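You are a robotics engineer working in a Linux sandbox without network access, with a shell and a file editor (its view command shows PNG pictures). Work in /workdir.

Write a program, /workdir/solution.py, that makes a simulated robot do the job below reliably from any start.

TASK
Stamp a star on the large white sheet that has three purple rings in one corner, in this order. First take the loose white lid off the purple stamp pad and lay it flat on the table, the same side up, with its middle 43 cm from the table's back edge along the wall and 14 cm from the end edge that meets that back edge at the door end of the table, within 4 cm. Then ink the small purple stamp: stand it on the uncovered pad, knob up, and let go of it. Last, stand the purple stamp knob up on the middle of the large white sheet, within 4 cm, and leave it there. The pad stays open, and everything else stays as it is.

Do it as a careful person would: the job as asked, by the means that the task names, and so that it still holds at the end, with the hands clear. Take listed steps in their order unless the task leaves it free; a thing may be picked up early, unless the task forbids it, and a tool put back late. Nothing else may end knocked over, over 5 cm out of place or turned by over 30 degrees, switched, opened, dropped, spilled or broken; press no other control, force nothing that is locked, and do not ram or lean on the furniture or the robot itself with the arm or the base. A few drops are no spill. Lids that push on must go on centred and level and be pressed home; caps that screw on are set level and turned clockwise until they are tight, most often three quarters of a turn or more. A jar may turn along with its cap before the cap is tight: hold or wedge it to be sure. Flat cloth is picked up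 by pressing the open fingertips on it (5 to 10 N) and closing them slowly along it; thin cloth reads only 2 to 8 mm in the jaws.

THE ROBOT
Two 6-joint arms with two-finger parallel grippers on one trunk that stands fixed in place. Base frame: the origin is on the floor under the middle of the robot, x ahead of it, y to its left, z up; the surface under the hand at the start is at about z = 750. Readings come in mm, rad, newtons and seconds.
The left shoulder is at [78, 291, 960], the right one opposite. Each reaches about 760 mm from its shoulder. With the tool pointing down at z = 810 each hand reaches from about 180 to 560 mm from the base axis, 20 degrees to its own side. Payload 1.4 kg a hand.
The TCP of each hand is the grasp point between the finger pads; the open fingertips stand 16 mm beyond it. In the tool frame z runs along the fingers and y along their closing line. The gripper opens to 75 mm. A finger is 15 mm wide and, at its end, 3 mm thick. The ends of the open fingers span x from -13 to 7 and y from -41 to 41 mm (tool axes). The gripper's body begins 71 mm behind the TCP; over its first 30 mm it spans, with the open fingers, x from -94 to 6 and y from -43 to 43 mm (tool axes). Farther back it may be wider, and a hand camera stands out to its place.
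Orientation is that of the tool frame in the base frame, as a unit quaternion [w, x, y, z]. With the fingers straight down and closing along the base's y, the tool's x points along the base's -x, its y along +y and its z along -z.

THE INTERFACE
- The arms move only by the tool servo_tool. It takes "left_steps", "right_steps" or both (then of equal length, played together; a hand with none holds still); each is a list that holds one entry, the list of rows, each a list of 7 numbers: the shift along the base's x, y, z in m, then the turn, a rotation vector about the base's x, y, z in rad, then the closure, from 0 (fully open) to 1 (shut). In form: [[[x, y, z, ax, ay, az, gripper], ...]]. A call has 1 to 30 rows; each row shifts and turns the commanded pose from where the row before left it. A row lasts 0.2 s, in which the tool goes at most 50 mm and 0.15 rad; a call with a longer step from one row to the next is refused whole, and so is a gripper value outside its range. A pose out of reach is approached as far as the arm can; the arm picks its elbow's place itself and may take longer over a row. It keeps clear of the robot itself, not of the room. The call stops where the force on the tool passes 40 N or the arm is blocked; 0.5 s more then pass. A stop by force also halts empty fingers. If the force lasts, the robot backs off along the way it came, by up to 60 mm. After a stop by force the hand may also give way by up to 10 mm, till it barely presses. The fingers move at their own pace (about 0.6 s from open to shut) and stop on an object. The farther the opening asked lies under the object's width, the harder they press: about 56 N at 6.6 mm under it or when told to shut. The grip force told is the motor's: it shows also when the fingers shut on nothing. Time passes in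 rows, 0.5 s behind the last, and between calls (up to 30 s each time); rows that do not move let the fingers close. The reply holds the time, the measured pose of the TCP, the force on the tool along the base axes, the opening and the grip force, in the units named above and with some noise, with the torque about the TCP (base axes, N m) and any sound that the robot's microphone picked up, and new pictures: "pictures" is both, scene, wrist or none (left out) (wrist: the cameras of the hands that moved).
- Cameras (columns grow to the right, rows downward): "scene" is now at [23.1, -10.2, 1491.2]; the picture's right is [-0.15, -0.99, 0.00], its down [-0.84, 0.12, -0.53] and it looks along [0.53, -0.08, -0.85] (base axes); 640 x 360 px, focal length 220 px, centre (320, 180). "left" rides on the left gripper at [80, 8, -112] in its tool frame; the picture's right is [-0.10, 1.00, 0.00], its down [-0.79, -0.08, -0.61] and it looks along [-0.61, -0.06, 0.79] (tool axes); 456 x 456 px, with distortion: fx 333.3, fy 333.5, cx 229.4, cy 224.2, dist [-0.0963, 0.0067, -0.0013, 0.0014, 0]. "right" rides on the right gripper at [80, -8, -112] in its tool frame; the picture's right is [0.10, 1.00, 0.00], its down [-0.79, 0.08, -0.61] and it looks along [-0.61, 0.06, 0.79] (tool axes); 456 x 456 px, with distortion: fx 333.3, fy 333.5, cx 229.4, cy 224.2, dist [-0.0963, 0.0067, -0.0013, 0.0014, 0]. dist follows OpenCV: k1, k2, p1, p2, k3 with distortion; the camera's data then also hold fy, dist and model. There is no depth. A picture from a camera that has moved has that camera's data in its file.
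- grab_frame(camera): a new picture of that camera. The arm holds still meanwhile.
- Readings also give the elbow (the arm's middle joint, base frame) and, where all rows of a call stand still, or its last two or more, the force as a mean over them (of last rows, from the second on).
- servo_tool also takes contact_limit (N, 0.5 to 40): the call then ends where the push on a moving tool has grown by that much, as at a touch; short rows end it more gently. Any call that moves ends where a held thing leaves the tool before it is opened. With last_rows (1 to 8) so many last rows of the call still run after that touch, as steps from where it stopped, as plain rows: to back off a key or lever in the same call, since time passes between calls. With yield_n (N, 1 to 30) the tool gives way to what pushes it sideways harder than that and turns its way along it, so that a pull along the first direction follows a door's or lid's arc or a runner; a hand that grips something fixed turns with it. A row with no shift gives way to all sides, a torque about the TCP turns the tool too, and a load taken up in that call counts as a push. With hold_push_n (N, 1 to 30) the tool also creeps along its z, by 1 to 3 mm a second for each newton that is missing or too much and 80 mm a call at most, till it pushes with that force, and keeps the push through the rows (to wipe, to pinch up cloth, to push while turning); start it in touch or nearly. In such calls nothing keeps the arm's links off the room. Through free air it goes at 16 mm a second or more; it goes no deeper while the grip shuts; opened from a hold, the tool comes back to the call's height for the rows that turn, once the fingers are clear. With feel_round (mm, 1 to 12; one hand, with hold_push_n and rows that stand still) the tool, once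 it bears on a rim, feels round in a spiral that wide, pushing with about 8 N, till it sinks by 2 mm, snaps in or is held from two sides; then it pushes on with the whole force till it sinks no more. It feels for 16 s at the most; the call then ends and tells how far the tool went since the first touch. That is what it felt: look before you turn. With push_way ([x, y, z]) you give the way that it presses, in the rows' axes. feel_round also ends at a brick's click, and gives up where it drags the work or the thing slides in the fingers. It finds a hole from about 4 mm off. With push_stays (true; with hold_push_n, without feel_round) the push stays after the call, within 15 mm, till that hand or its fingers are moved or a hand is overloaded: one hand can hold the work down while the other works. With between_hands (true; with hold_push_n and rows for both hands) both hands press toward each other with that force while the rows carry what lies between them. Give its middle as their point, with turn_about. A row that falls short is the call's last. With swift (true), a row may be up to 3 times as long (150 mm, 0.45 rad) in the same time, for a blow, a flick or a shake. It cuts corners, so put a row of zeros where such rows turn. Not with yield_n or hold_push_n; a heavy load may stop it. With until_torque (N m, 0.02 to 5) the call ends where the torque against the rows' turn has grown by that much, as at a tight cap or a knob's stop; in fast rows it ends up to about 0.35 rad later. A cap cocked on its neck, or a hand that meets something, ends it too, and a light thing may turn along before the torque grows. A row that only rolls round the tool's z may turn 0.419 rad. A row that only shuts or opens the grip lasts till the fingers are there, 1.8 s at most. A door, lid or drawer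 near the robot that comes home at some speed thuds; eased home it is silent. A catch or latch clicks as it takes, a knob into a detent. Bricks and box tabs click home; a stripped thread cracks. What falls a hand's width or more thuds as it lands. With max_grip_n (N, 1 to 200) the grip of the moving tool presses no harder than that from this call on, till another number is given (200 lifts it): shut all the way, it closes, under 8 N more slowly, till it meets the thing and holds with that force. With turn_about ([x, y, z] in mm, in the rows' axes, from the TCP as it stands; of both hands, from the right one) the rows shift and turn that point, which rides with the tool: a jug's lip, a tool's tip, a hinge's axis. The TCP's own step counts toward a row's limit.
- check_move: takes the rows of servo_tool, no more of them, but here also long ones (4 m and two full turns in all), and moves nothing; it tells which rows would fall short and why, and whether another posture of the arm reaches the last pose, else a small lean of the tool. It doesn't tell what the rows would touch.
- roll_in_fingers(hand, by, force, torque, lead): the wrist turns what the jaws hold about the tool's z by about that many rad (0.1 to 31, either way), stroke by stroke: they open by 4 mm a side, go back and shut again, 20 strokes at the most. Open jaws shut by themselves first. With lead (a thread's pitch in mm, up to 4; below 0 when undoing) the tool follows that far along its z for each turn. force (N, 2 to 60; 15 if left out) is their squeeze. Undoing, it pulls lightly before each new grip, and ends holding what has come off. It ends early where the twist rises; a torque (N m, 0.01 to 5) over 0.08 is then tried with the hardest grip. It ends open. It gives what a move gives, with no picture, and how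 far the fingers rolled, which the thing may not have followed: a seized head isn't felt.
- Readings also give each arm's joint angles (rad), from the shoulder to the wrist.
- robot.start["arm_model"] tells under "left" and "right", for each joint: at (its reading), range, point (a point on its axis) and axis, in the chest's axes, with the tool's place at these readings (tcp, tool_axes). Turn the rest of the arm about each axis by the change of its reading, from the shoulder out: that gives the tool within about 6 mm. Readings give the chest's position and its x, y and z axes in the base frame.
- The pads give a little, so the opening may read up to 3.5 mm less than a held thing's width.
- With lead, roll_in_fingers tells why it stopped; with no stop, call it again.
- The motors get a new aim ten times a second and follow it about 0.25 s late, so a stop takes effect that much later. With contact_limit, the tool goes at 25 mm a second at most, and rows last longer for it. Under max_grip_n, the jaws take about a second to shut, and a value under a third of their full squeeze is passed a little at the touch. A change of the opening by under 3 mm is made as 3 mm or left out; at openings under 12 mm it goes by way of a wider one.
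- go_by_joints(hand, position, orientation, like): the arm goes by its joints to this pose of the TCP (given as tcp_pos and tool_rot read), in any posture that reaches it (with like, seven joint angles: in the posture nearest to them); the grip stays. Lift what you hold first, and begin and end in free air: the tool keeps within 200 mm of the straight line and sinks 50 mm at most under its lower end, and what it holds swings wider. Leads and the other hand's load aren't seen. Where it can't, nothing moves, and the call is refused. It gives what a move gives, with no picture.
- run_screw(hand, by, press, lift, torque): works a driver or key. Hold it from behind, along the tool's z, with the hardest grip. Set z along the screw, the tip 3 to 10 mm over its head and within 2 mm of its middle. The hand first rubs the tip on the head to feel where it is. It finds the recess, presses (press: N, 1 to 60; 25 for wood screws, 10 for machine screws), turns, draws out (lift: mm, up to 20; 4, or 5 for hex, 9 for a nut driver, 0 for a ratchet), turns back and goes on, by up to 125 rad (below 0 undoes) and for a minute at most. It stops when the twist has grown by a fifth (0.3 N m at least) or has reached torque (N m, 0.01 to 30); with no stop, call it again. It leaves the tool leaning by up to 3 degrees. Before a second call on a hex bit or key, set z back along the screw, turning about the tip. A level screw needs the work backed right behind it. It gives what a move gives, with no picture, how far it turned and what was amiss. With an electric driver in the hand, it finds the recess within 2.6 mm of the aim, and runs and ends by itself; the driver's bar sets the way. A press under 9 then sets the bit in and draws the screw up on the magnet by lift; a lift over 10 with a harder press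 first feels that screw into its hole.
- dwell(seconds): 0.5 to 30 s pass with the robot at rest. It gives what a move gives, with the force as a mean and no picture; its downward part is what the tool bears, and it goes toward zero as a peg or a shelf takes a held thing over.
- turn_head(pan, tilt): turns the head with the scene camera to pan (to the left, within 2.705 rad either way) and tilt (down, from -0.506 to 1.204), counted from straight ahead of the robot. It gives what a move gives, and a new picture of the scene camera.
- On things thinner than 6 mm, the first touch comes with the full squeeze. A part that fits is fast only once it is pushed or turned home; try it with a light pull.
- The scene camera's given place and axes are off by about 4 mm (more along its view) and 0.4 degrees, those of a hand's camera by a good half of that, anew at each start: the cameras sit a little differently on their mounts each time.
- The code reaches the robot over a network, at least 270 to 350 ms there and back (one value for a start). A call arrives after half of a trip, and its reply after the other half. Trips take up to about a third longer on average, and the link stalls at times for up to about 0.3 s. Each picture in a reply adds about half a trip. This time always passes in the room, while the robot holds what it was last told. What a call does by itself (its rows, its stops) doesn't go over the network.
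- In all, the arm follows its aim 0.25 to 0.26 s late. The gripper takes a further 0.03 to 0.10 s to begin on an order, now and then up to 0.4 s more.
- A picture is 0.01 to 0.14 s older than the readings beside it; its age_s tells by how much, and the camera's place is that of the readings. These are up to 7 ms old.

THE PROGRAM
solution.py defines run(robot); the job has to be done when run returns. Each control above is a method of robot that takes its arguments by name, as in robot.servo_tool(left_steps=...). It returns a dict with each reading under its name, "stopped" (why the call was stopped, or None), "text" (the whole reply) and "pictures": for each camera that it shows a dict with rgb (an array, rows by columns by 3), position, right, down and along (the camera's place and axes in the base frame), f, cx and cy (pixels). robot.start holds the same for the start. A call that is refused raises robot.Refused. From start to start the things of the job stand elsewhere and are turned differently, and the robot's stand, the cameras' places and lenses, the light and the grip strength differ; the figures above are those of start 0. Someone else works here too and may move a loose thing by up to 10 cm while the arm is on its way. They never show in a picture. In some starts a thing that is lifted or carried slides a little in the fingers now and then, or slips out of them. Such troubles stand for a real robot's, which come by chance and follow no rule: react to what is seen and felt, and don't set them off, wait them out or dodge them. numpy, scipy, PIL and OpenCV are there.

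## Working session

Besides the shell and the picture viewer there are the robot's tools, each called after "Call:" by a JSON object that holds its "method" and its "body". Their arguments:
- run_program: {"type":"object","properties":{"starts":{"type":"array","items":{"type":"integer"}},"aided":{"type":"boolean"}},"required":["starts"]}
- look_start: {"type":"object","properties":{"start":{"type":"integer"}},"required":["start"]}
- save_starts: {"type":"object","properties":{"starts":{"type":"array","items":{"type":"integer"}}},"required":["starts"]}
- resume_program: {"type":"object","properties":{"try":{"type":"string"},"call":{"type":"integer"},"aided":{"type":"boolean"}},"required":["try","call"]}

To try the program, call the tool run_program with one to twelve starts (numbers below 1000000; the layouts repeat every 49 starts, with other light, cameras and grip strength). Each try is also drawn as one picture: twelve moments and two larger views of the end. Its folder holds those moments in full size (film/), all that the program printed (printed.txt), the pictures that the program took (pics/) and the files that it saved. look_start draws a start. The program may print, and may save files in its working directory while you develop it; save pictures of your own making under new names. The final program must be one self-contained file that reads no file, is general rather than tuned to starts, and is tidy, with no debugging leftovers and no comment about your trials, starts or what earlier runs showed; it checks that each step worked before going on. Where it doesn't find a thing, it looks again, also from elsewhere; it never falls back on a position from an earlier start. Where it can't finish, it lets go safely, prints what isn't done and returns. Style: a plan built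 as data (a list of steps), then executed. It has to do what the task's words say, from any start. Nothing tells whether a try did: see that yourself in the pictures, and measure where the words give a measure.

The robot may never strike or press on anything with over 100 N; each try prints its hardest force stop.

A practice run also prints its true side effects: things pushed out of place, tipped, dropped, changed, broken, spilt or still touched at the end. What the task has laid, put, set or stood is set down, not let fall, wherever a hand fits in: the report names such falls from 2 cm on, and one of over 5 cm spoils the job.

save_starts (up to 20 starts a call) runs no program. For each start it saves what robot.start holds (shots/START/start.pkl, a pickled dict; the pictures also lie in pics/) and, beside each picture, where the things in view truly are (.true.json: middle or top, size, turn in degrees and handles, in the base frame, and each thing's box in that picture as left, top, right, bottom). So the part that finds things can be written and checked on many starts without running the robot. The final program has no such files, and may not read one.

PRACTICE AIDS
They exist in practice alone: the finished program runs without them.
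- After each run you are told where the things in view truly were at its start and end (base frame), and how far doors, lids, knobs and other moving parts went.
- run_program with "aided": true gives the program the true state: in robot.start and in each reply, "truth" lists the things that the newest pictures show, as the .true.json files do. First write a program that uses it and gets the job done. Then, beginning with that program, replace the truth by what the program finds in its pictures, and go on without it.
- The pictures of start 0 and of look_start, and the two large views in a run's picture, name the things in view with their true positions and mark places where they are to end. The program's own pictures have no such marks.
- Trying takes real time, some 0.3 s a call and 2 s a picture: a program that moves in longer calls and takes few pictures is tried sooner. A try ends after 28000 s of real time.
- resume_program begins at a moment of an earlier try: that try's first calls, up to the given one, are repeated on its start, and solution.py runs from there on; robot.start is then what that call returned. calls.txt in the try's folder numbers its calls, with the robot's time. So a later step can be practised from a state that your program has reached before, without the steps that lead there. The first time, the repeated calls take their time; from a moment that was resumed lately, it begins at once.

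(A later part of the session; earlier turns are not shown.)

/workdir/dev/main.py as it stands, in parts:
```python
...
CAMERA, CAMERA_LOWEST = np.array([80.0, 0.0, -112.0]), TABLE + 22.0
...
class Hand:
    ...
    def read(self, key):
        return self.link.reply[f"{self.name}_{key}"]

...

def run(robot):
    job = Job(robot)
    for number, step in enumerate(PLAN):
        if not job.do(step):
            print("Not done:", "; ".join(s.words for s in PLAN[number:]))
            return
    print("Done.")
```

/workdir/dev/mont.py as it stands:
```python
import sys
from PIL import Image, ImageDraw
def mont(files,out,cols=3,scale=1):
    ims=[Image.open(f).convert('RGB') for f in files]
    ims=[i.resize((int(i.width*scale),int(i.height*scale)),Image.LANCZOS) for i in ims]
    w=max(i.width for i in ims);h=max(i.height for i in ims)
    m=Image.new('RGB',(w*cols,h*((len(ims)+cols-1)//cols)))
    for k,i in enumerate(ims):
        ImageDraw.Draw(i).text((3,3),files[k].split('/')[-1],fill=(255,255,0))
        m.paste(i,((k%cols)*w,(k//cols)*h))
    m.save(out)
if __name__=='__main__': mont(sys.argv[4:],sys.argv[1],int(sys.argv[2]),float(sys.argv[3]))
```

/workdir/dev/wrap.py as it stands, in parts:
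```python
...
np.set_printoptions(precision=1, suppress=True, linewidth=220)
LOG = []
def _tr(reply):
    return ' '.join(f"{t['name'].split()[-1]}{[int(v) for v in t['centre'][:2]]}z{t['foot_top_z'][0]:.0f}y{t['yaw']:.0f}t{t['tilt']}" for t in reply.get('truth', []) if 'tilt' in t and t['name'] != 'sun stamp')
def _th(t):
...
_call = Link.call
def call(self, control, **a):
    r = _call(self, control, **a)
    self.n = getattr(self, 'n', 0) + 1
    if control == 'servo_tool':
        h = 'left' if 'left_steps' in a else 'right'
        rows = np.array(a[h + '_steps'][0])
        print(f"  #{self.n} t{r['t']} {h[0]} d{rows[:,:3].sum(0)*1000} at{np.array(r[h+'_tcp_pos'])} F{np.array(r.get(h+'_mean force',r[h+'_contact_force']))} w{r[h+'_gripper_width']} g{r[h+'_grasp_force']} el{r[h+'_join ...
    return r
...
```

```bash
cd /workdir; cut -c1-260 runs/010_start0/printed.txt | head -130
```

```text
  #1 t4.2 l d[-62.5 359.  -16.7] at[ 228.8  518.6 1000.9] F[-2.6 -4.4 -2.5] w74.9 g0.1 el1.54  
  #2 t8.3 r d[ -84.2 -410.9   45.2] at[ 229.6 -519.3  999.9] F[-2.6  4.  -2.6] w74.9 g0.0 el1.55  
SURVEY #4 sheet[ 689.  -147.7  750. ]y44.9t0 lid[613.6  93.3 752.3]y-18.2t0 stamp[544.7  -5.4 750. ]y0.0t0 goal [367.4 171.2 750. ] | lid[602, 84]z752y-19t0 stamp[540, -13]z750y171t0 pad[603, 85]z750y-19t0
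  #5 t16.0 l d[ 307.1 -400.2 -144.9] at[536.6 120.3 858.5] F[-5.2  2.5  0.4] w74.9 g0.1 el1.38  
LOOK #6 l err[-1.6  2.8 -1.1  2.5  7.7  7.1] tcp[538.8 127.7 851. ] sh1.00 lid[605.   80.4 752.3]y163.0t0q0.81 | lid[602, 84]z752y-19t0 stamp[540, -13]z750y171t0 pad[603, 85]z750y-19t0
LOOK #7 l err[-1.4  2.9 -1.   2.3  8.5  7.1] tcp[539.1 128.4 851.1] sh1.00 lid[607.1  86.6 752.3]y-17.2t0q0.98 | lid[602, 84]z752y-19t0 stamp[540, -13]z750y171t0 pad[603, 85]z750y-19t0
LOOK #8 l err[-1.5  2.9 -1.1  2.4  8.1  7.2] tcp[539.  128.1 851. ] sh1.00 lid[607.   86.5 752.3]y-17.1t0q0.97 | lid[602, 84]z752y-19t0 stamp[540, -13]z750y171t0 pad[603, 85]z750y-19t0
  #9 t20.9 l d[ 22.4 -29.5 -39.8] at[558.8  91.9 819.1] F[-3.7  2.3  0.9] w74.9 g0.2 el1.29  
LOOK #10 l err[-1.4  3.  -0.8  2.3 10.6  8. ] tcp[562.6 102.  810.9] sh1.00 lid[606.4  86.3 752.3]y-17.3t0q0.96 | lid[602, 84]z752y-19t0 stamp[540, -13]z750y171t0 pad[603, 85]z750y-19t0
  #11 t23.6 l d[ -1.3  -3.5 -21.7] at[561.7  86.3 802.5] F[0.8 0.2 2.2] w74.9 g0.1 el1.31  
  #12 t25.2 l d[-4.2  2.1 -5.1] at[554.7  89.6 789.9] F[ 3.8 -1.5  0.5] w74.9 g0.0 el1.35  
  #13 t26.9 l d[ 2.8 -1.2  7.5] at[555.9  89.2 794.1] F[-4.1  2.3 -0.6] w74.9 g0.0 el1.34  
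  #14 t28.5 l d[ 1.6 -0.8  3.3] at[557.9  88.3 795.8] F[-0.8  0.9 -0.5] w74.9 g0.1 el1.33  
  #15 t30.2 l d[-0.4  0.1  1.6] at[556.3  88.7 795.7] F[-2.5  1.1 -0.9] w74.9 g0.0 el1.33  
LOOK #16 l err[-1.2  3.1 -0.7  2.7 11.5  8.3] tcp[560.   99.7 787. ] sh1.00 lid[606.2  87.  752.3]y-17.5t0q0.98 | lid[602, 84]z752y-19t0 stamp[540, -13]z750y171t0 pad[603, 85]z750y-19t0
  #17 t32.9 l d[  1.1  -0.4 -15.8] at[562.6  85.6 794.1] F[0.8 0.1 1.9] w74.9 g0.0 el1.34  
  #18 t34.7 l d[ -5.2   2.7 -14.2] at[556.9  88.1 778.3] F[-0.6  0.4  2.4] w74.9 g0.0 el1.35  
  #19 t36.3 l d[0.5 0.2 1.6] at[556.7  88.  778.3] F[ 0.1 -0.1  1. ] w74.9 g0.0 el1.35  
  #20 t38.0 l d[0.7 0.3 1.6] at[556.9  88.6 778.3] F[-0.9  0.3  0.4] w74.9 g0.1 el1.35  
  #21 t39.6 l d[ 0.5 -0.3  1.6] at[556.8  88.6 778.1] F[ 2.7 -1.   0.3] w74.9 g0.1 el1.35  
LOOK #22 l err[-1.1  3.2 -0.6  2.2 11.6  7.8] tcp[560.7  99.7 770.1] sh1.00 lid[606.6  87.  752.3]y-17.5t0q0.95 | lid[602, 84]z752y-19t0 stamp[540, -13]z750y171t0 pad[603, 85]z750y-19t0
  #23 t42.5 l d[0. 0. 0.] at[555.4  89.7 777.5] F[-1.2  0.7  0.7] w64.3 g16.0 el1.35  
  #24 t44.7 l d[ 0.   0.  19.2] at[551.9  91.7 782.7] F[ 0.8 -0.3 -2.9] w64.3 g15.6 el1.34  
  #25 t46.7 l d[ 3.5 -2.  14. ] at[555.3  90.1 796. ] F[ 0.5 -0.1 -2.8] w64.3 g15.9 el1.32  
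  #26 t49.6 l d[-77.6  35.4   0.1] at[480.  123.2 802.2] F[ 5.  -2.7 -2. ] w64.3 g16.0 el1.85  
  #27 t52.4 l d[-79.8  37.9  -6. ] at[399.6 161.3 798.1] F[ 3.9 -2.6 -1.9] w64.3 g15.4 el2.28  
  #28 t55.2 l d[-76.7  35.6  -1.9] at[324.1 197.5 798. ] F[ 3.9 -2.1 -2.3] w64.3 g16.1 el2.63  
  #29 t57.4 l d[ -1.2  -0.6 -17.3] at[325.1 196.  784.6] F[-1.   0.4  2.3] w64.3 g15.8 el2.65  
  #30 t59.0 l d[-2.2  0.9 -3.9] at[320.6 197.8 779.1] F[-2.9  0.7  1.2] w64.3 g15.7 el2.65  
  #31 t60.6 l d[ 2.3 -0.9  1.6] at[323.1 196.9 779.9] F[-2.6  1.3  0.6] w64.3 g15.0 el2.64  
  #32 t62.0 l d[ 0.  0. -2.] at[323.  197.  779.2] F[-1.2  1.   2. ] w64.3 g15.5 el2.64  
  #33 t63.5 l d[ 0.  0. -2.] at[321.8 197.4 776.2] F[-0.6  0.9  1.6] w64.3 g15.5 el2.64  
  #34 t64.9 l d[ 0.  0. -2.] at[322.4 197.  774.6] F[-0.5  0.9  1.8] w64.3 g15.4 el2.64  
  #35 t66.3 l d[ 0.  0. -2.] at[323.9 196.5 774.4] F[-0.9  1.3  2.6] w64.3 g15.7 el2.64  
  #36 t67.8 l d[ 0.  0. -2.] at[326.  196.  774.1] F[-1.4  1.2  4.4] w64.3 g15.7 el2.64  
  #37 t69.2 l d[ 0.  0. -2.] at[328.4 195.2 773.9] F[-2.2  1.5  6.2] w64.3 g15.4 el2.64  
  #38 t70.6 l d[0.  0.  4.4] at[328.5 195.  774.4] F[ 1.   0.8 -1. ] w64.3 g15.1 el2.64  
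  #39 t72.5 l d[0. 0. 0.] at[328.5 195.  774.4] F[ 1.1  0.5 -0.7] w74.9 g0.0 el2.64  
  #40 t74.5 l d[ 0.  0. 25.] at[321.4 197.6 793.9] F[ 0.9  0.5 -3.9] w74.9 g0.0 el2.62  
  #41 t76.2 l d[ 7.1 -2.6  5.5] at[326.1 196.3 798.4] F[-0.3  0.7 -3.3] w74.9 g0.1 el2.61  
  #42 t78.4 l d[-15.6   5.4  55. ] at[312.8 200.6 854.1] F[ 0.3  0.4 -2.8] w74.9 g0.0 el2.56  
LOOK #43 l err[ 1.   2.8 -0.7  3.8 12.1  6.6] tcp[320.1 210.2 846.5] sh1.00 lid[372.2 170.8 750. ]y-46.0t0q0.95 | lid[364, 167]z750y-46t0 stamp[540, -13]z750y171t0 pad[600, 87]z750y-19t0
  #44 t81.3 l d[ 0.   0.  33.5] at[313.6 200.2 887.5] F[ 0.8  0.8 -2.7] w74.9 g0.0 el2.46  
  #45 t86.3 l d[-72.1 314.5 119. ] at[ 243.2  512.9 1010.3] F[-2.3 -3.3 -2.3] w74.9 g0.1 el1.54  
SURVEY #46 sheet[ 688.9 -147.7  750. ]y44.9t0 lid[369.5 174.6 750. ]y-45.3t0 pad[608.   95.2 750. ]y-20.0t0 stamp[544.3  -6.3 750. ]y0.0t0 goal [367.4 171.2 750. ] | lid[364, 167]z750y-46t0 stamp[540, -13]z750y171t0 pad[600, 87]z750y-19t0
SURVEY #47 sheet[ 689.  -147.6  750. ]y44.9t0 lid[369.5 174.7 750. ]y-45.3t0 pad[608.5  95.1 750. ]y-20.5t0 stamp[544.4  -5.5 750. ]y0.0t0 goal [367.4 171.2 750. ] | lid[364, 167]z750y-46t0 stamp[540, -13]z750y171t0 pad[600, 87]z750y-19t0
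  #48 t93.7 l d[ 264.7 -509.8 -139.3] at[508.4   5.7 875.3] F[-8.1  5.8 -1.1] w52.1 g0.1 el1.23  
LOOK #49 l err[ 0.1  3.5 -0.1  4.  19.   9.3] tcp[519.6  21.4 865.8] sh1.00 stamp[549.2  -7.9 750. ]y-0.4t0q1.00 | lid[364, 167]z750y-46t0 stamp[540, -13]z750y171t0 pad[600, 87]z750y-19t0
  #50 t97.4 l d[ 29.2 -28.8 -46.7] at[537.1 -21.8 829.7] F[-5.7  4.2  0.7] w52.1 g0.0 el1.01  
LOOK #51 l err[ 0.1  3.6 -0.1  4.9 21.2  8.9] tcp[548.9  -4.1 819.8] sh1.00 stamp[549.2  -7.8 750. ]y-1.0t0q0.95 | lid[364, 167]z750y-46t0 stamp[540, -13]z750y171t0 pad[600, 87]z750y-19t0
  #52 t100.3 l d[  0.1  -3.5 -22.9] at[539.3 -26.2 806.3] F[1.  0.1 1.7] w52.1 g0.0 el1.02  
  #53 t102.0 l d[-2.1  0.9  0.5] at[535.  -25.7 800.6] F[ 2.7 -1.7  0.1] w52.1 g0.1 el1.04  
  #54 t103.6 l d[2.2 0.4 6.2] at[535.9 -25.2 801.1] F[ 4.8 -3.  -1.7] w52.1 g0.1 el1.04  
  #55 t105.2 l d[ 1.3 -0.1  5.7] at[535.8 -24.9 802. ] F[ 1.  -0.1 -2. ] w52.1 g0.1 el1.04  
  #56 t106.9 l d[ 1.4 -0.4  4.8] at[536.3 -24.3 806.5] F[-1.1  0.9 -2.1] w52.1 g0.1 el1.04  
LOOK #57 l err[ 0.3  3.7  0.   5.8 20.1  9.1] tcp[546.9  -7.2 795.7] sh1.00 stamp[549.7  -7.4 750. ]y-0.5t0q0.97 | lid[364, 167]z750y-46t0 stamp[540, -13]z750y171t0 pad[600, 87]z750y-19t0
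  #58 t109.4 l d[ 2.6 -0.1  0.9] at[538.6 -25.4 809.3] F[-2.1  1.7 -1.6] w52.1 g0.1 el1.04  
  #59 t111.0 l d[ 0.3  1.  -1.9] at[539.3 -24.8 809.2] F[ 1.8 -1.2 -0.7] w52.1 g0.1 el1.04  
  #60 t112.6 l d[-0.4  0.4 -1.8] at[541.3 -26.  815.5] F[ 0.  -0.3  0.1] w52.1 g0.0 el1.02  
  #61 t114.3 l d[-2.4  1.6 -8.1] at[539.1 -24.3 808.3] F[-4.2  2.9 -0.2] w52.1 g0.1 el1.04  
LOOK #62 l err[ 0.3  3.7  0.1  5.  19.7  8.8] tcp[549.9  -7.7 798.3] sh1.00 stamp[549.7  -7.4 750. ]y0.7t0q0.98 | lid[364, 167]z750y-46t0 stamp[540, -13]z750y171t0 pad[600, 87]z750y-19t0
  #63 t116.9 l d[ -0.3   0.5 -19.6] at[541.2 -25.8 797.5] F[-0.4  0.7  2. ] w52.1 g0.1 el1.07  
  #64 t118.6 l d[-2.4  2.  -8.8] at[537.3 -22.9 785.9] F[-4.5  2.6  0.9] w52.1 g0.0 el1.08  
  #65 t120.2 l d[ 1.5 -0.9  2.8] at[538.1 -23.7 787.6] F[-3.   2.1  0.6] w52.1 g0.0 el1.06  
  #66 t121.8 l d[ 0.7 -0.1  1.1] at[539.  -24.3 786.7] F[ 2.1 -1.6  0.1] w52.1 g0.1 el1.07  
  #67 t123.4 l d[-0.2  0.5  2. ] at[537.8 -23.2 787.1] F[-7.1  4.7  0.2] w52.1 g0.0 el1.07  
LOOK #68 l err[ 0.4  3.7  0.2  5.1 19.9  8.2] tcp[548.3  -6.2 777.5] sh1.00 stamp[550.3  -7.  750. ]y1.6t0q0.94 | lid[364, 167]z750y-46t0 stamp[540, -13]z750y171t0 pad[600, 87]z750y-19t0
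  #69 t125.7 l d[ 1.8 -0.6  1.1] at[539.5 -24.4 789.1] F[-5.3  3.6  0.5] w52.1 g0.1 el1.06  
LOOK #70 l err[ 0.4  3.7  0.1  4.8 20.2  8.3] tcp[550.4  -7.4 779.6] sh1.00 stamp[550.2  -7.2 750. ]y2.6t0q0.97 | lid[364, 167]z750y-46t0 stamp[540, -13]z750y171t0 pad[600, 87]z750y-19t0
  #71 t130.3 l d[0. 0. 0.] at[540.3 -24.8 790.3] F[-3.8  2.5  0.7] w11.8 g22.9 el1.05  
  #72 t132.6 l d[ 0.   0.  21.5] at[535.8 -21.6 795.5] F[-0.1 -0.2 -2.4] w11.8 g22.6 el1.03  
  #73 t134.6 l d[ 4.5 -3.2 16.3] at[540.9 -24.1 811.1] F[ 1.5 -1.1 -2.4] w11.8 g22.6 el1.01  
  #74 t137.0 l d[25.5 50.2  0.4] at[566.9  22.3 815.4] F[ 3.1 -2.  -1.5] w11.8 g23.0 el1.05  
  #75 t139.4 l d[25.1 54.2 -3.6] at[592.1  76.8 815.6] F[ 1.8 -1.2 -0.7] w11.8 g22.5 el1.05  
  #76 t141.1 l d[-0.1 -0.3 -3.8] at[593.   76.1 815.8] F[ 0.6 -0.4  0.4] w11.8 g22.6 el1.05  
  #77 t142.7 l d[-1.   0.4 -4. ] at[592.5  76.4 815.8] F[-3.6  1.9 -0.1] w11.8 g22.4 el1.04  
  #78 t144.3 l d[-0.5  0.1 -4. ] at[593.8  75.9 815.8] F[-4.4  1.3  0.6] w11.8 g23.1 el1.04  
  #79 t145.9 l d[-1.8  0.6 -4. ] at[593.1  76.4 813.1] F[-6.   2.   0.9] w11.8 g22.9 el1.04  
LOOK #80 l err[ 0.3  3.   0.2  5.4 20.4  7.6] tcp[599.7  95.7 803.9] pad[607.2  99.  750. ]y-19.1t0q0.92 stamp[601.5  94.2 771.4]y2.1t2q1.00 | lid[364, 167]z750y-46t0 stamp[591, 84]z774y-178t1 pad[600, 87]z750y-19t0
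  #81 t148.4 l d[-4.   5.1  0.2] at[589.   81.1 807.2] F[ 3.9 -2.  -0.1] w11.8 g22.7 el1.06  
  #82 t150.1 l d[0.1 0.4 6.1] at[585.4  82.7 806.6] F[-3.4  0.8 -1.2] w11.8 g22.8 el1.06  
  #83 t151.7 l d[ 3.7 -1.2  6.7] at[587.5  82.3 807.8] F[ 4.  -1.9 -1.3] w11.8 g22.5 el1.06  
  #84 t153.3 l d[ 1.6 -0.8  5.5] at[589.3  82.3 811.7] F[-0.3 -0.4 -1.9] w11.8 g22.8 el1.06  
LOOK #85 l err[ 0.2  3.2  0.2  5.9 20.3  8.4] tcp[595.7 101.6 801.5] pad[607.9  99.2 750. ]y-19.1t0q0.92 stamp[597.1 100.2 769.1]y1.5t2q1.00 | lid[364, 167]z750y-46t0 stamp[586, 89]z771y-178t1 pad[600, 87]z750y-19t0
  #86 t155.5 l d[ 0.  0. -2.] at[589.4  82.3 811.8] F[ 2.8 -1.3 -0.8] w11.8 g23.4 el1.06  
  #87 t156.9 l d[ 0.  0. -2.] at[589.6  82.2 811.8] F[ 4.  -2.  -0.9] w11.8 g22.8 el1.06  
  #88 t158.4 l d[ 0.  0. -2.] at[590.8  82.1 811.5] F[ 6.4 -3.  -1. ] w11.8 g22.7 el1.06  
  #89 t159.8 l d[ 0.  0. -2.] at[590.9  82.1 811.4] F[ 2.5 -1.4 -0.1] w11.8 g22.8 el1.06  
  #90 t161.2 l d[ 0.  0. -2.] at[592.1  81.3 811.4] F[ 5.5 -2.7  0.2] w11.8 g22.4 el1.06  
  #91 t162.6 l d[ 0.  0. -2.] at[592.6  81.1 811.1] F[ 4.5 -2.2  0.4] w11.8 g22.7 el1.07  
  #92 t164.1 l d[ 0.  0. -2.] at[592.   81.3 809.5] F[ 1.6 -1.   0.8] w11.8 g23.0 el1.07  
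  #93 t165.6 l d[ 0.  0. -2.] at[592.4  81.4 808.6] F[ 4.2 -2.2  0. ] w11.8 g22.5 el1.08  
  #94 t167.0 l d[ 0.  0. -2.] at[593.   81.3 808.5] F[-0.3 -0.1  0.6] w11.8 g22.1 el1.08  
  #95 t168.5 l d[ 0.  0. -2.] at[593.6  81.  808.4] F[ 1.2 -0.6  1.4] w11.8 g22.9 el1.08  
  #96 t169.9 l d[ 0.  0. -2.] at[594.7  80.4 808.6] F[ 0.8 -0.7  1.6] w11.8 g22.9 el1.08  
  #97 t171.3 l d[ 0.  0. -2.] at[594.6  80.5 807.2] F[-1.2  0.6  1.7] w11.8 g22.3 el1.08  
  #98 t172.7 l d[ 0.  0. -2.] at[594.3  80.6 806.2] F[ 0.7 -0.6  1.7] w11.8 g22.9 el1.09  
  #99 t174.1 l d[ 0.  0. -2.] at[594.4  80.4 803.9] F[-1.8  0.5  1.9] w11.8 g22.9 el1.09  
  #100 t175.6 l d[ 0.  0. -2.] at[595.2  80.5 803. ] F[ 0.4 -0.7  1.8] w11.8 g22.9 el1.09  
  #101 t177.0 l d[ 0.  0. -2.] at[594.6  80.4 801.1] F[-4.2  1.7  2.5] w11.8 g22.9 el1.10  
  #102 t178.4 l d[ 0.  0. -2.] at[594.6  80.2 801. ] F[-4.4  1.5  2.8] w11.8 g23.1 el1.10  
  #103 t179.9 l d[ 0.  0. -2.] at[595.9  79.6 801.1] F[-0.8 -0.1  2.5] w11.8 g22.4 el1.10  
  #104 t181.3 l d[ 0.  0. -2.] at[597.1  79.4 801.2] F[-0.1  0.   3.6] w11.8 g22.6 el1.10  
  #105 t182.7 l d[ 0.  0. -2.] at[597.8  79.3 801. ] F[ 0.1 -0.1  3.4] w11.8 g22.8 el1.10  
  #106 t184.1 l d[ 0.  0. -2.] at[598.1  79.1 800.8] F[-3.8  1.4  4.7] w11.8 g22.7 el1.10  
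  #107 t185.6 l d[ 0.  0. -2.] at[599.3  78.6 800.9] F[-0.8  0.3  4.4] w11.8 g22.7 el1.10  
  #108 t187.0 l d[ 0.  0. -2.] at[600.6  78.3 800.9] F[-1.4  0.2  5.3] w11.8 g22.9 el1.10  
  #109 t188.4 l d[ 0.  0. -2.] at[601.1  78.1 800.8] F[-1.9  0.6  5.5] w11.8 g23.2 el1.10  
  #110 t189.9 l d[ 0.   0.  14.7] at[600.8  77.9 801.8] F[-1.6 -0.   1. ] w11.8 g22.2 el1.10  
  #111 t191.7 l d[0. 0. 0.] at[599.2  78.8 800.5] F[-2.7  0.7  1.6] w51.6 g0.0 el1.10  
  #112 t193.8 l d[ 0.  0. 25.] at[589.7  83.1 802.6] F[-0.7  0.1 -2.7] w51.6 g0.1 el1.08  
  #113 t195.8 l d[ 9.5 -4.3 22.9] at[600.3  78.4 827.5] F[ 0.3  0.  -1.7] w51.6 g0.0 el1.05  
  #114 t198.0 l d[-15.5   5.7  55. ] at[588.8  82.9 886.6] F[ 7.4 -2.8 -0.9] w51.6 g0.0 el1.06  
LOOK #115 l err[ 0.4  3.5 -0.   3.  14.8 13.7] tcp[599.1  94.9 873.7] sh1.00 stamp[609.6  90.  762.5]y-0.3t0q0.97 pad[613.8  89.8 750. ]y-19.1t0q1.00 | lid[364, 167]z750y-46t0 stamp[600, 85]z762y-179t0 pad[606, 84]z750y-19t0
  #116 t204.0 l d[-346.   429.2  127.1] at[ 241.3  510.1 1021.4] F[-2.8 -4.3 -3.2] w74.6 g0.0 el1.50  
SURVEY #117 sheet[ 689.  -147.6  750. ]y44.9t0 lid[369.6 174.7 750. ]y-45.2t0 pad[615.2  93.1 750. ]y-20.0t0 stamp[603.4  91.8 762.5]y0.0t0 goal [367.4 171.2 750. ] | lid[364, 167]z750y-46t0 stamp[600, 85]z762y-179t0 pad[606, 84]z750y-19t0
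SURVEY #118 sheet[ 689.  -147.6  750. ]y44.9t0 lid[369.6 174.6 750. ]y-45.3t0 pad[615.6  93.  750. ]y-19.3t0 stamp[603.8  92.3 762.5]y0.0t0 goal [367.4 171.2 750. ] | lid[364, 167]z750y-46t0 stamp[600, 85]z762y-179t0 pad[606, 84]z750y-19t0
  #119 t212.7 r d[ 341.1  589.4 -124.9] at[572.7  68.1 881.3] F[-7.8 -6.4 -0.4] w52.1 g0.1 el0.96  
LOOK #120 r err[ 0.7  1.4  1.3 -1.9 -0.1  4.9] tcp[576.7  70.8 879.3] sh0.72 stamp[606.7  91.7 762.5]y-1.9t0q1.00 pad[612.   91.7 750. ]y-19.2t0q0.98 | lid[364, 167]z750y-46t0 stamp[600, 85]z762y-179t0 pad[606, 84]z750y-19t0
  #121 t216.5 r d[ 26.1  17.9 -49.2] at[598.4  88.6 833.6] F[-9.6 -6.8  0.1] w52.1 g0.1 el0.61  
LOOK #122 r err[ 0.9  1.9  1.  -1.  -0.9  6.4] tcp[603.2  91.  829.9] sh0.58 stamp[607.8  90.8 762.5]y-3.6t0q0.95 pad[612.6  90.3 750. ]y-19.2t0q0.98 | lid[364, 167]z750y-46t0 stamp[600, 85]z762y-179t0 pad[606, 84]z750y-19t0
  #123 t219.8 r d[  0.6  -3.1 -21.9] at[598.3  88.  814.1] F[-0.8  0.1  1.4] w52.1 g0.1 el0.64  
  #124 t221.4 r d[ 0.7 -2.5 -2.4] at[595.4  84.6 797.8] F[ 6.4  4.8 -1. ] w52.1 g0.0 el0.70  
  #125 t223.2 r d[ 3.6  0.9 13.9] at[597.   84.3 803.6] F[ 1.2  1.3 -1.7] w52.1 g0.1 el0.69  
  #126 t224.9 r d[2.  1.2 8.1] at[599.5  84.4 810.5] F[-0.3 -0.  -1.7] w52.1 g0.0 el0.69  
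  #127 t226.5 r d[-0.5  1.1  1.2] at[600.3  84.8 812.6] F[ 4.6  3.4 -1.6] w52.1 g0.0 el0.70  
LOOK #128 r err[ 0.9  2.1  1.2 -0.  -2.3  7.1] tcp[605.8  86.  807.7] sh0.58 stamp[610.4  89.7 762.5]y-5.2t0q0.88 pad[615.   88.8 750. ]y-19.5t0q0.98 | lid[364, 167]z750y-46t0 stamp[600, 85]z762y-179t0 pad[606, 84]z750y-19t0
  #129 t229.4 r d[  0.6   0.8 -17.6] at[604.   87.6 815.1] F[-4.8 -3.7  0.8] w52.1 g0.1 el0.70  
  #130 t231.4 r d[ -3.1  -2.  -20.1] at[602.5  86.7 797.9] F[-2.2 -1.4  1.8] w52.1 g0.1 el0.70  
  #131 t233.1 r d[-1.6 -1.1 -2.9] at[600.   84.9 792. ] F[-3.9 -2.4  1.5] w52.1 g0.0 el0.70  
```

View /workdir/runs/010_start0/film.png

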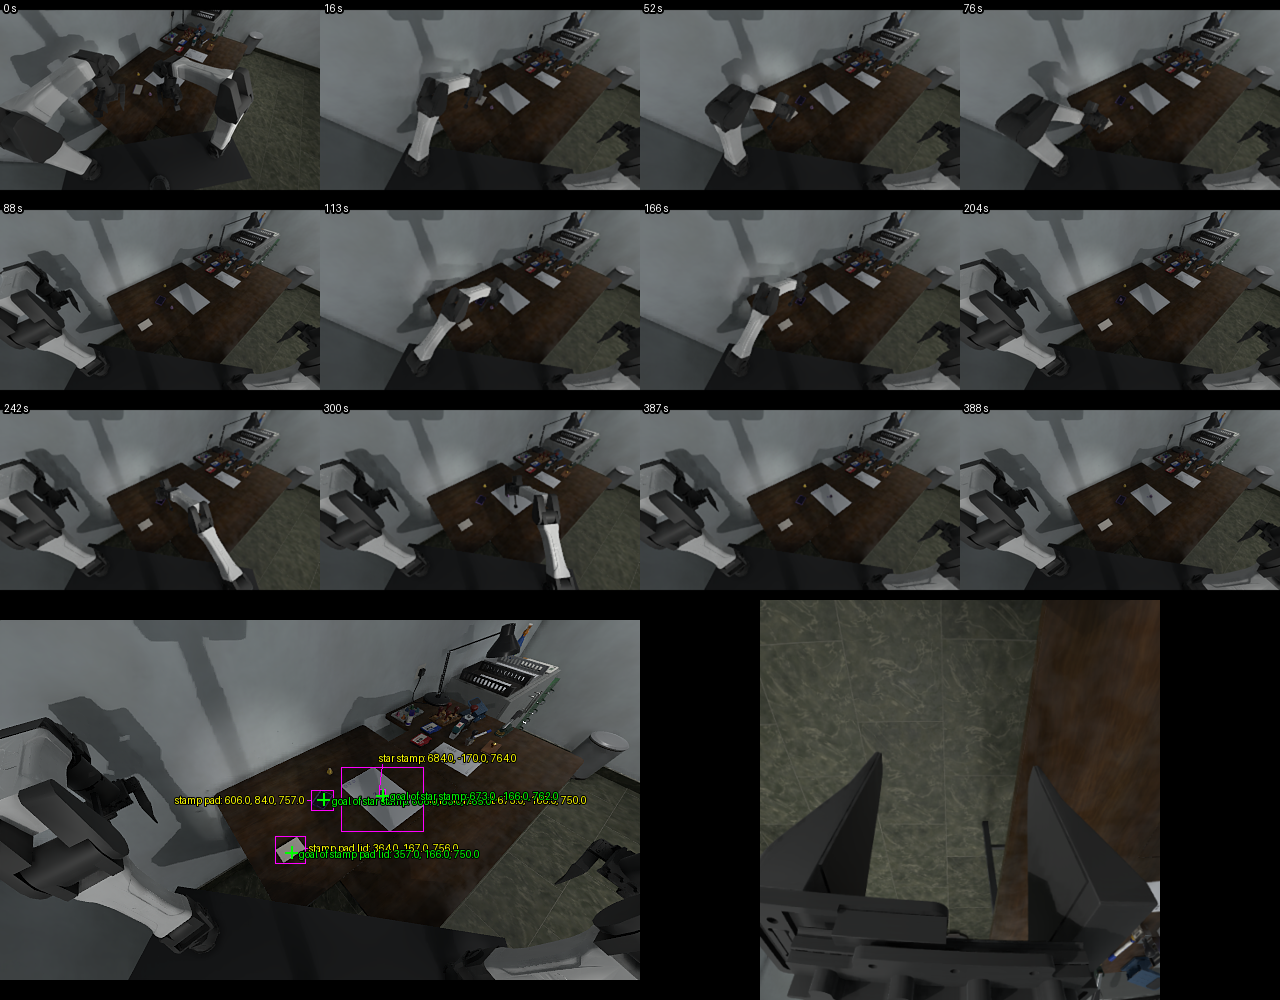

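```bash
cd /workdir; cut -c1-260 runs/010_start0/printed.txt | sed -n 131,200p; ls runs/010_start0 | head -50
```

```text
  #132 t234.8 r d[0.9 0.7 3. ] at[600.5  85.1 788.5] F[0.1 0.3 0.4] w52.1 g0.1 el0.70  
  #133 t236.5 r d[0.4 0.5 6.5] at[598.4  83.9 786.8] F[-1.6 -0.6 -1.2] w52.1 g0.0 el0.70  
LOOK #134 r err[ 0.7  1.8  1.3 -0.2 -3.3  6.9] tcp[604.5  84.3 782.1] sh0.50 stamp[611.3  89.7 762.5]y-13.5t0q0.76 pad[615.7  89.2 750. ]y-19.5t0q0.96 | lid[364, 167]z750y-46t0 stamp[600, 85]z762y-179t0 pad[606, 84]z750y-19t0
  #135 t239.0 r d[2.7 2.6 7.9] at[603.4  87.9 803.8] F[-7.4 -4.8  0.5] w52.1 g0.0 el0.65  
  #136 t240.6 r d[-2.3 -1.4 -9.1] at[600.2  85.9 792.9] F[-1.6 -1.5  0.5] w52.1 g0.1 el0.69  
  #137 t242.2 r d[0.9 0.6 1.8] at[601.7  87.  797.7] F[-8.6 -5.7  0.6] w52.1 g0.0 el0.67  
  #138 t243.9 r d[-0.6 -0.5 -3. ] at[602.2  87.2 798.1] F[-9.9 -7.   1.5] w52.1 g0.1 el0.65  
  #139 t245.5 r d[-1.1 -0.7 -3.4] at[602.1  87.  797.1] F[0.5 0.4 1.5] w52.1 g0.0 el0.66  
LOOK #140 r err[ 0.8  1.9  1.4 -0.6 -4.7  6.6] tcp[609.   86.3 793. ] sh0.50 stamp[610.5  89.2 762.5]y-9.7t0q0.71 pad[615.2  88.5 750. ]y-19.5t0q0.98 | lid[364, 167]z750y-46t0 stamp[600, 85]z762y-179t0 pad[606, 84]z750y-19t0
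  #141 t248.3 r d[-2.6  0.  -2.9] at[597.3  84.5 784.5] F[ 5.   3.4 -0.3] w52.1 g0.0 el0.70  
  #142 t250.1 r d[2.2 2.5 9.7] at[599.4  86.  788.5] F[ 4.8  3.3 -1.2] w52.1 g0.0 el0.69  
  #143 t251.8 r d[0.1 1.  5.7] at[599.3  86.2 791.7] F[ 3.5  2.  -1.5] w52.1 g0.1 el0.68  
  #144 t253.4 r d[0.2 0.8 2.5] at[598.9  86.3 792.1] F[ 9.8  6.9 -2.2] w52.1 g0.0 el0.69  
  #145 t255.1 r d[0.6 0.7 2.1] at[599.7  87.5 793.7] F[ 8.8  6.3 -1.8] w52.1 g0.2 el0.71  
LOOK #146 r err[ 0.9  2.   1.4  0.3 -6.2  7.5] tcp[607.6  85.7 788.3] sh0.58 stamp[611.1  89.2 762.5]y-7.3t0q0.76 pad[615.9  88.6 750. ]y-19.5t0q0.96 | lid[364, 167]z750y-46t0 stamp[600, 85]z762y-179t0 pad[606, 84]z750y-19t0
  #147 t259.9 r d[0. 0. 0.] at[599.4  86.8 793.5] F[ 5.6  3.5 -1. ] w12.2 g21.0 el0.71  
  #148 t261.9 r d[0. 0. 9.] at[599.   87.2 800. ] F[ 7.1  4.9 -2.4] w12.2 g21.2 el0.71  
  #149 t264.5 r d[ 25.9 -77.1   0.8] at[621.8  13.7 802.1] F[ 0.7  0.8 -1.6] w12.2 g21.1 el0.95  
  #150 t267.4 r d[ 29.1 -80.7  -0.4] at[652.4 -66.2 802.9] F[ 6.8  2.9 -1.9] w12.2 g21.0 el1.04  
  #151 t270.0 r d[ 24.6 -78.   -0.4] at[ 677.4 -143.8  803.2] F[-0.1  0.7 -1.4] w12.2 g21.2 el1.04  
  #152 t272.0 r d[ -0.4  -0.4 -16.2] at[ 680.9 -143.5  805.1] F[-2.6 -0.1  1.8] w12.2 g21.1 el1.04  
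  #153 t274.3 r d[ -3.9  -0.7 -18.1] at[ 678.4 -144.   788.2] F[-5.7 -1.   1.6] w12.2 g21.4 el1.04  
  #154 t275.8 r d[ 0.  0. -2.] at[ 677.3 -144.2  784.7] F[-3.5 -0.3  2. ] w12.2 g21.7 el1.04  
  #155 t277.1 r d[ 0.  0. -2.] at[ 677.5 -144.4  783.7] F[-2.5 -0.2  2.3] w12.2 g21.7 el1.04  
  #156 t278.6 r d[ 0.  0. -2.] at[ 677.  -144.7  781.1] F[-2.9 -0.2  2. ] w12.2 g21.2 el1.04  
  #157 t280.0 r d[ 0.  0. -2.] at[ 677.8 -144.5  779.9] F[-3.6 -0.5  2.1] w12.2 g21.1 el1.04  
  #158 t281.4 r d[ 0.  0. -2.] at[ 678.6 -144.5  779.4] F[-2.8  0.3  2.5] w12.2 g21.2 el1.04  
  #159 t282.9 r d[ 0.  0. -2.] at[ 678.8 -144.4  778.2] F[-2.7 -0.3  1.9] w12.2 g21.5 el1.04  
  #160 t284.3 r d[ 0.  0. -2.] at[ 679.9 -144.3  777.8] F[-5.5 -0.7  3.8] w12.2 g20.9 el1.04  
  #161 t285.7 r d[ 0.  0. -2.] at[ 680.8 -144.   777.7] F[-5.5 -0.9  3.3] w12.2 g21.1 el1.04  
  #162 t287.2 r d[ 0.  0. -2.] at[ 681.9 -143.8  777.6] F[-5.2 -0.8  3.9] w12.2 g21.8 el1.04  
  #163 t288.6 r d[ 0.  0. -2.] at[ 682.1 -143.8  777.5] F[-6.7 -1.3  4.5] w12.2 g21.4 el1.04  
  #164 t290.1 r d[ 0.  0. -2.] at[ 682.3 -143.7  777.3] F[-7.9 -1.7  4.9] w12.2 g21.3 el1.04  
  #165 t291.6 r d[ 0.  0. -2.] at[ 683.5 -143.4  777.4] F[-6.4 -1.   4.8] w12.2 g21.5 el1.04  
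  #166 t293.0 r d[ 0.  0. -2.] at[ 683.8 -143.3  777.2] F[-5.5 -0.8  5.8] w12.2 g21.4 el1.04  
  #167 t294.4 r d[ 0.   0.  12.1] at[ 684.  -143.3  777.9] F[-3.  -0.2  1.2] w12.2 g20.8 el1.04  
  #168 t296.3 r d[0. 0. 0.] at[ 680.8 -144.4  774.6] F[-2.1 -0.2  1.1] w52.3 g0.1 el1.05  
  #169 t298.3 r d[ 0.  0. 25.] at[ 673.7 -146.5  777.2] F[ 5.1  1.7 -2.8] w52.3 g0.1 el1.04  
  #170 t300.4 r d[ 7.1  2.1 22.4] at[ 679.5 -144.9  796.5] F[-2.  -0.  -2.1] w52.3 g0.2 el1.03  
  #171 t302.6 r d[-16.   -3.9  55. ] at[ 667.9 -147.8  859.2] F[ 6.3  1.6 -1.1] w52.3 g0.1 el1.10  
LOOK #172 r err[-1.4  0.6  1.  -7.7 -0.8  7. ] tcp[ 678.1 -145.8  860.2] sh0.49 stamp[ 705.7 -136.   750. ]y-3.6t0q1.00 | lid[364, 167]z750y-46t0 stamp[686, -142]z750y160t0 pad[606, 84]z750y-19t0
  #173 t308.3 r d[-442.3 -365.7  147.7] at[ 227.1 -512.4 1014.9] F[-1.6  3.4 -2.3] w74.9 g0.0 el1.52  
SURVEY #174 sheet[ 685.8 -163.6  750. ]y44.2t0 lid[369.6 174.6 750. ]y-45.2t0 pad[616.7  92.8 750. ]y-21.1t0 stamp[ 694.3 -132.7  750. ]y0.0t0 goal [367.4 171.2 750. ] | lid[364, 167]z750y-46t0 stamp[686, -142]z750y160t0 pad[606, 84]z750y-19t0
stand the stamp on the sheet: the stamp is not in its place
SURVEY #175 sheet[ 685.7 -163.6  750. ]y44.3t0 lid[369.5 174.7 750. ]y-45.3t0 pad[616.   92.1 750. ]y-20.4t0 stamp[ 693.8 -132.2  750. ]y0.0t0 goal [367.4 171.2 750. ] | lid[364, 167]z750y-46t0 stamp[686, -142]z750y160t0 pad[606, 84]z750y-19t0
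  #176 t315.9 r d[ 418.9  368.4 -151.7] at[ 643.9 -148.4  869.6] F[-9.  -2.9 -0.5] w52.1 g0.0 el1.04  
LOOK #177 r err[-0.2  0.9  1.6 -4.5  2.   6.6] tcp[ 650.9 -144.7  867.5] sh1.00 stamp[ 694.9 -134.8  750. ]y-6.0t0q1.00 | lid[364, 167]z750y-46t0 stamp[686, -142]z750y160t0 pad[606, 84]z750y-19t0
  #178 t319.8 r d[ 40.4   8.7 -49.6] at[ 685.5 -136.5  820.5] F[-13.2  -3.2   0.6] w52.1 g0.1 el0.64  
LOOK #179 r err[-0.5  1.   1.4 -3.9  4.1  6.5] tcp[ 691.4 -130.6  818.1] sh1.00 stamp[ 695.3 -135.2  750. ]y-10.2t0q0.87 | lid[364, 167]z750y-46t0 stamp[686, -142]z750y160t0 pad[606, 84]z750y-19t0
  #180 t322.7 r d[  0.2  -5.4 -22.2] at[ 686.2 -140.2  801.1] F[1.7 1.1 1.9] w52.1 g0.1 el0.67  
  #181 t324.3 r d[-0.5 -1.7 -2.8] at[ 684.4 -142.3  791.9] F[-0.5  0.1  0.3] w52.1 g0.1 el0.70  
  #182 t326.0 r d[1.3 0.4 6.4] at[ 684.4 -142.6  793.9] F[-3.7 -0.5 -0.9] w52.1 g0.1 el0.69  
  #183 t327.6 r d[1.3 0.7 4.4] at[ 685.7 -141.9  797.6] F[-5.8 -1.4 -0.2] w52.1 g0.1 el0.68  
LOOK #184 r err[-0.5  1.1  1.3 -3.6  4.5  7. ] tcp[ 691.6 -135.6  794.5] sh1.00 stamp[ 695.8 -134.6  750. ]y-15.6t0q0.89 | lid[364, 167]z750y-46t0 stamp[686, -142]z750y160t0 pad[606, 84]z750y-19t0
  #185 t330.2 r d[  0.5   0.1 -16.6] at[ 687.8 -141.6  787.5] F[-1.4 -0.1  0.6] w52.1 g0.2 el0.72  
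  #186 t331.8 r d[-1.6 -0.2 -6.5] at[ 687.1 -141.8  783.3] F[-6.5 -1.3  1.6] w52.1 g0.1 el0.71  
  #187 t333.4 r d[-0.9  0.  -2.3] at[ 686.3 -141.9  780.5] F[1.7 0.6 1.6] w52.1 g0.0 el0.72  
LOOK #188 r err[-0.4  1.2  1.3 -4.6  5.2  7.3] tcp[ 692.9 -134.8  777.9] sh1.00 stamp[ 697.3 -133.8  750. ]y-6.2t0q0.74 | lid[364, 167]z750y-46t0 stamp[686, -142]z750y160t0 pad[606, 84]z750y-19t0
  #189 t337.8 r d[0. 0. 0.] at[ 686.  -142.1  779.8] F[-7.7 -1.7  1.1] w12.0 g21.5 el0.71  
  #190 t340.1 r d[ 0.   0.  21.5] at[ 681.2 -143.4  782.7] F[-3.5 -0.7 -1.9] w12.0 g21.5 el0.69  
  #191 t342.3 r d[ 4.8  1.3 18.6] at[ 684.9 -143.1  798.5] F[ 0.8  0.8 -1.7] w12.0 g21.6 el0.67  
  #192 t344.0 r d[1.1 1.  2.8] at[ 687.1 -142.4  803.2] F[-3.8 -0.9 -1.6] w12.0 g22.1 el0.68  
  #193 t346.0 r d[-13.1 -29.1  -1.9] at[ 674.3 -169.3  803.7] F[10.3  2.9 -2. ] w12.0 g21.1 el0.94  
  #194 t348.2 r d[ -0.3  -2.2 -17.9] at[ 677.  -171.3  801.3] F[-2.7 -0.6  1.1] w12.0 g21.4 el0.96  
  #195 t350.3 r d[ -3.   -0.2 -15.5] at[ 675.2 -171.7  788.3] F[-7.7 -1.   1.6] w12.0 g21.3 el0.96  
  #196 t351.9 r d[-1.2  0.2 -2.5] at[ 675.5 -172.   786.8] F[-1.7 -0.2  1.4] w12.0 g20.5 el0.96  
  #197 t353.3 r d[ 0.  0. -2.] at[ 675.  -171.8  785.6] F[0.2 0.4 1.9] w12.0 g21.5 el0.96  
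  #198 t354.8 r d[ 0.  0. -2.] at[ 674.8 -172.1  784.2] F[-1.4  0.2  1.8] w12.0 g21.5 el0.96  
  #199 t356.3 r d[ 0.  0. -2.] at[ 675.  -172.1  781.6] F[-2.4 -0.2  2.1] w12.0 g21.7 el0.96  
  #200 t357.7 r d[ 0.  0. -2.] at[ 675.2 -172.2  779.5] F[-1.7 -0.2  2.3] w12.0 g21.0 el0.96  
calls.txt
film
film.png
log.pkl
pics
printed.txt
solution.py
v006_l.png
v007_l.png
v008_l.png
v010_l.png
v016_l.png
v022_l.png
v043_l.png
v049_l.png
v051_l.png
v057_l.png
v062_l.png
v068_l.png
v070_l.png
v080_l.png
v085_l.png
v115_l.png
v120_r.png
v122_r.png
v128_r.png
v134_r.png
v140_r.png
v146_r.png
v172_r.png
v177_r.png
v179_r.png
v184_r.png
v188_r.png
v215_r.png
```

```bash
cd /workdir; python3 - <<'E'
import pickle
L=pickle.load(open('runs/010_start0/log.pkl','rb'))
for l in L:
    print(l['n'],l['kind'],[(t['name'],t.get('centre') or t) for t in l['reply']['truth'] if 'sheet' in t['name']])
print(L[0]['reply']['truth'])
E
python3 dev/mont.py /tmp/a.png 4 0.75 runs/010_start0/v{022_l,043_l,049_l,070_l,085_l,115_l,120_r,128_r,146_r,172_r,188_r,215_r}.png
```

```text
4 head [('stamped sheet', [681.0, -154.0, 750.0])]
6 look [('stamped sheet', [681.0, -154.0, 750.0])]
7 look [('stamped sheet', [681.0, -154.0, 750.0])]
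8 look [('stamped sheet', [681.0, -154.0, 750.0])]
10 look [('stamped sheet', [681.0, -154.0, 750.0])]
16 look [('stamped sheet', [681.0, -154.0, 750.0])]
22 look [('stamped sheet', [681.0, -154.0, 750.0])]
43 look [('stamped sheet', [681.0, -154.0, 750.0])]
46 head [('stamped sheet', [681.0, -154.0, 750.0])]
47 head [('stamped sheet', [681.0, -154.0, 750.0])]
49 look [('stamped sheet', [681.0, -154.0, 750.0])]
51 look [('stamped sheet', [681.0, -154.0, 750.0])]
57 look [('stamped sheet', [681.0, -154.0, 750.0])]
62 look [('stamped sheet', [681.0, -154.0, 750.0])]
68 look [('stamped sheet', [681.0, -154.0, 750.0])]
70 look [('stamped sheet', [681.0, -154.0, 750.0])]
80 look [('stamped sheet', [681.0, -154.0, 750.0])]
85 look [('stamped sheet', [681.0, -154.0, 750.0])]
115 look [('stamped sheet', [681.0, -154.0, 750.0])]
117 head [('stamped sheet', [681.0, -154.0, 750.0])]
118 head [('stamped sheet', [681.0, -154.0, 750.0])]
120 look [('stamped sheet', [681.0, -154.0, 750.0])]
122 look [('stamped sheet', [681.0, -154.0, 750.0])]
128 look [('stamped sheet', [681.0, -154.0, 750.0])]
134 look [('stamped sheet', [681.0, -154.0, 750.0])]
140 look [('stamped sheet', [681.0, -154.0, 750.0])]
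146 look [('stamped sheet', [681.0, -154.0, 750.0])]
172 look [('stamped sheet', [677.0, -170.0, 750.0])]
174 head [('stamped sheet', [677.0, -170.0, 750.0])]
175 head [('stamped sheet', [677.0, -170.0, 750.0])]
177 look [('stamped sheet', [677.0, -170.0, 750.0])]
179 look [('stamped sheet', [677.0, -170.0, 750.0])]
184 look [('stamped sheet', [677.0, -170.0, 750.0])]
188 look [('stamped sheet', [677.0, -170.0, 750.0])]
215 look [('stamped sheet', [673.0, -166.0, 750.0])]
217 head [('stamped sheet', [673.0, -166.0, 750.0])]
218 head [('stamped sheet', [673.0, -166.0, 750.0])]
[{'name': 'stamp pad lid', 'centre': [602.0, 84.0, 758.0], 'size': [92.0, 63.0, 13.0], 'yaw': -19.0, 'tilt': 0, 'foot_top_z': [752.0, 765.0]}, {'name': 'door end table area', 'top': [357.0, 166.0, 750.0], 'size': [230.0, 320.0], 'yaw': -45.0}, {'name': 'star stamp', 'centre': [540.0, -13.0, 763.0], 'size': [27.0, 27.0, 27.0], 'yaw': 171.0, 'tilt': 0, 'foot_top_z': [750.0, 777.0]}, {'name': 'stamp pad', 'centre': [603.0, 85.0, 757.0], 'size': [86.0, 60.0, 14.0], 'yaw': -19.0, 'tilt': 0, 'foot_top_z': [750.0, 764.0]}, {'name': 'stamped sheet', 'centre': [681.0, -154.0, 750.0], 'corners': [[860.0, -124.0, 750.0], [712.0, 25.0, 750.0], [501.0, -184.0, 750.0], [649.0, -333.0, 750.0]], 'top_z': 750.0, 'own_corners': [[501.0, -184.0, 750.0], [649.0, -333.0, 750.0], [860.0, -124.0, 750.0], [712.0, 25.0, 750.0]], 'lies_open': 1.0}]
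```

View /tmp/a.png

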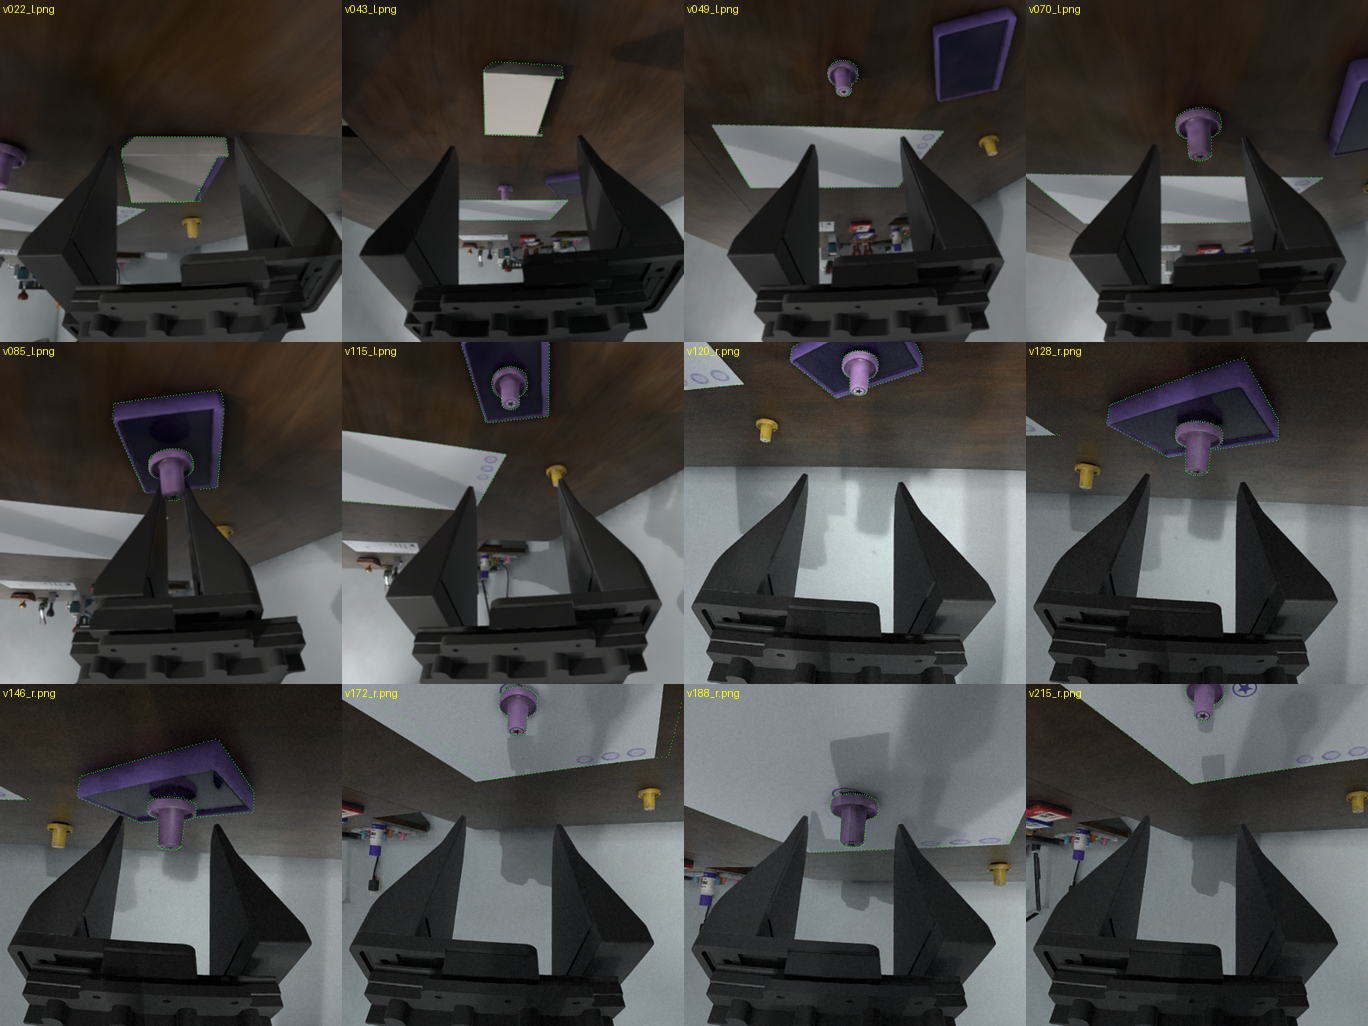

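```bash
cd /workdir; python3 - <<'E'
s=open('dev/wrap.py').read()
s=s.replace("""    r = _call(self, control, **a)
""","""    if SPY and control == 'servo_tool': a['pictures'] = 'scene'
    r = _call(self, control, **a)
    LOG.append(dict(kind='call', n=getattr(self, 'n', 0) + 1, control=control, args=a, reply={k: v for k, v in r.items() if k != 'pictures'}))
""")
s=s.replace("LOG = []\n","LOG = []\nSPY = False\n")
s=s.replace("""def run(robot):
""","""def run(robot):
    LOG.append(dict(kind='start', n=0, reply=robot.start))
""")
s=s.replace("""el{r[h+'_joint angles'][3]:.2f}", ""","""el{r[h+'_joint angles'][3]:.2f} cam{(np.array(r[h+'_tcp_pos'])+Rotation.from_quat(np.roll(r[h+'_tool_rot'],-1)).apply(CAMERA))[2]:.0f}", _tr(r) if SPY else '', """)
s=s.replace("""for t in reply.get('truth', []) if 'tilt' in t and t['name'] != 'sun stamp')""","""for t in reply.get('truth', []) if 'tilt' in t and t['name'] != 'sun stamp') + ''.join(f" sheet{[int(v) for v in t['centre'][:2]]}" for t in reply.get('truth', []) if 'own_corners' in t)""")
open('dev/wrap.py','w').write(s)
E
cat dev/main.py dev/wrap.py | sed 's/^SPY = False/SPY = True/' > solution.py
```

```text
(no output)
```

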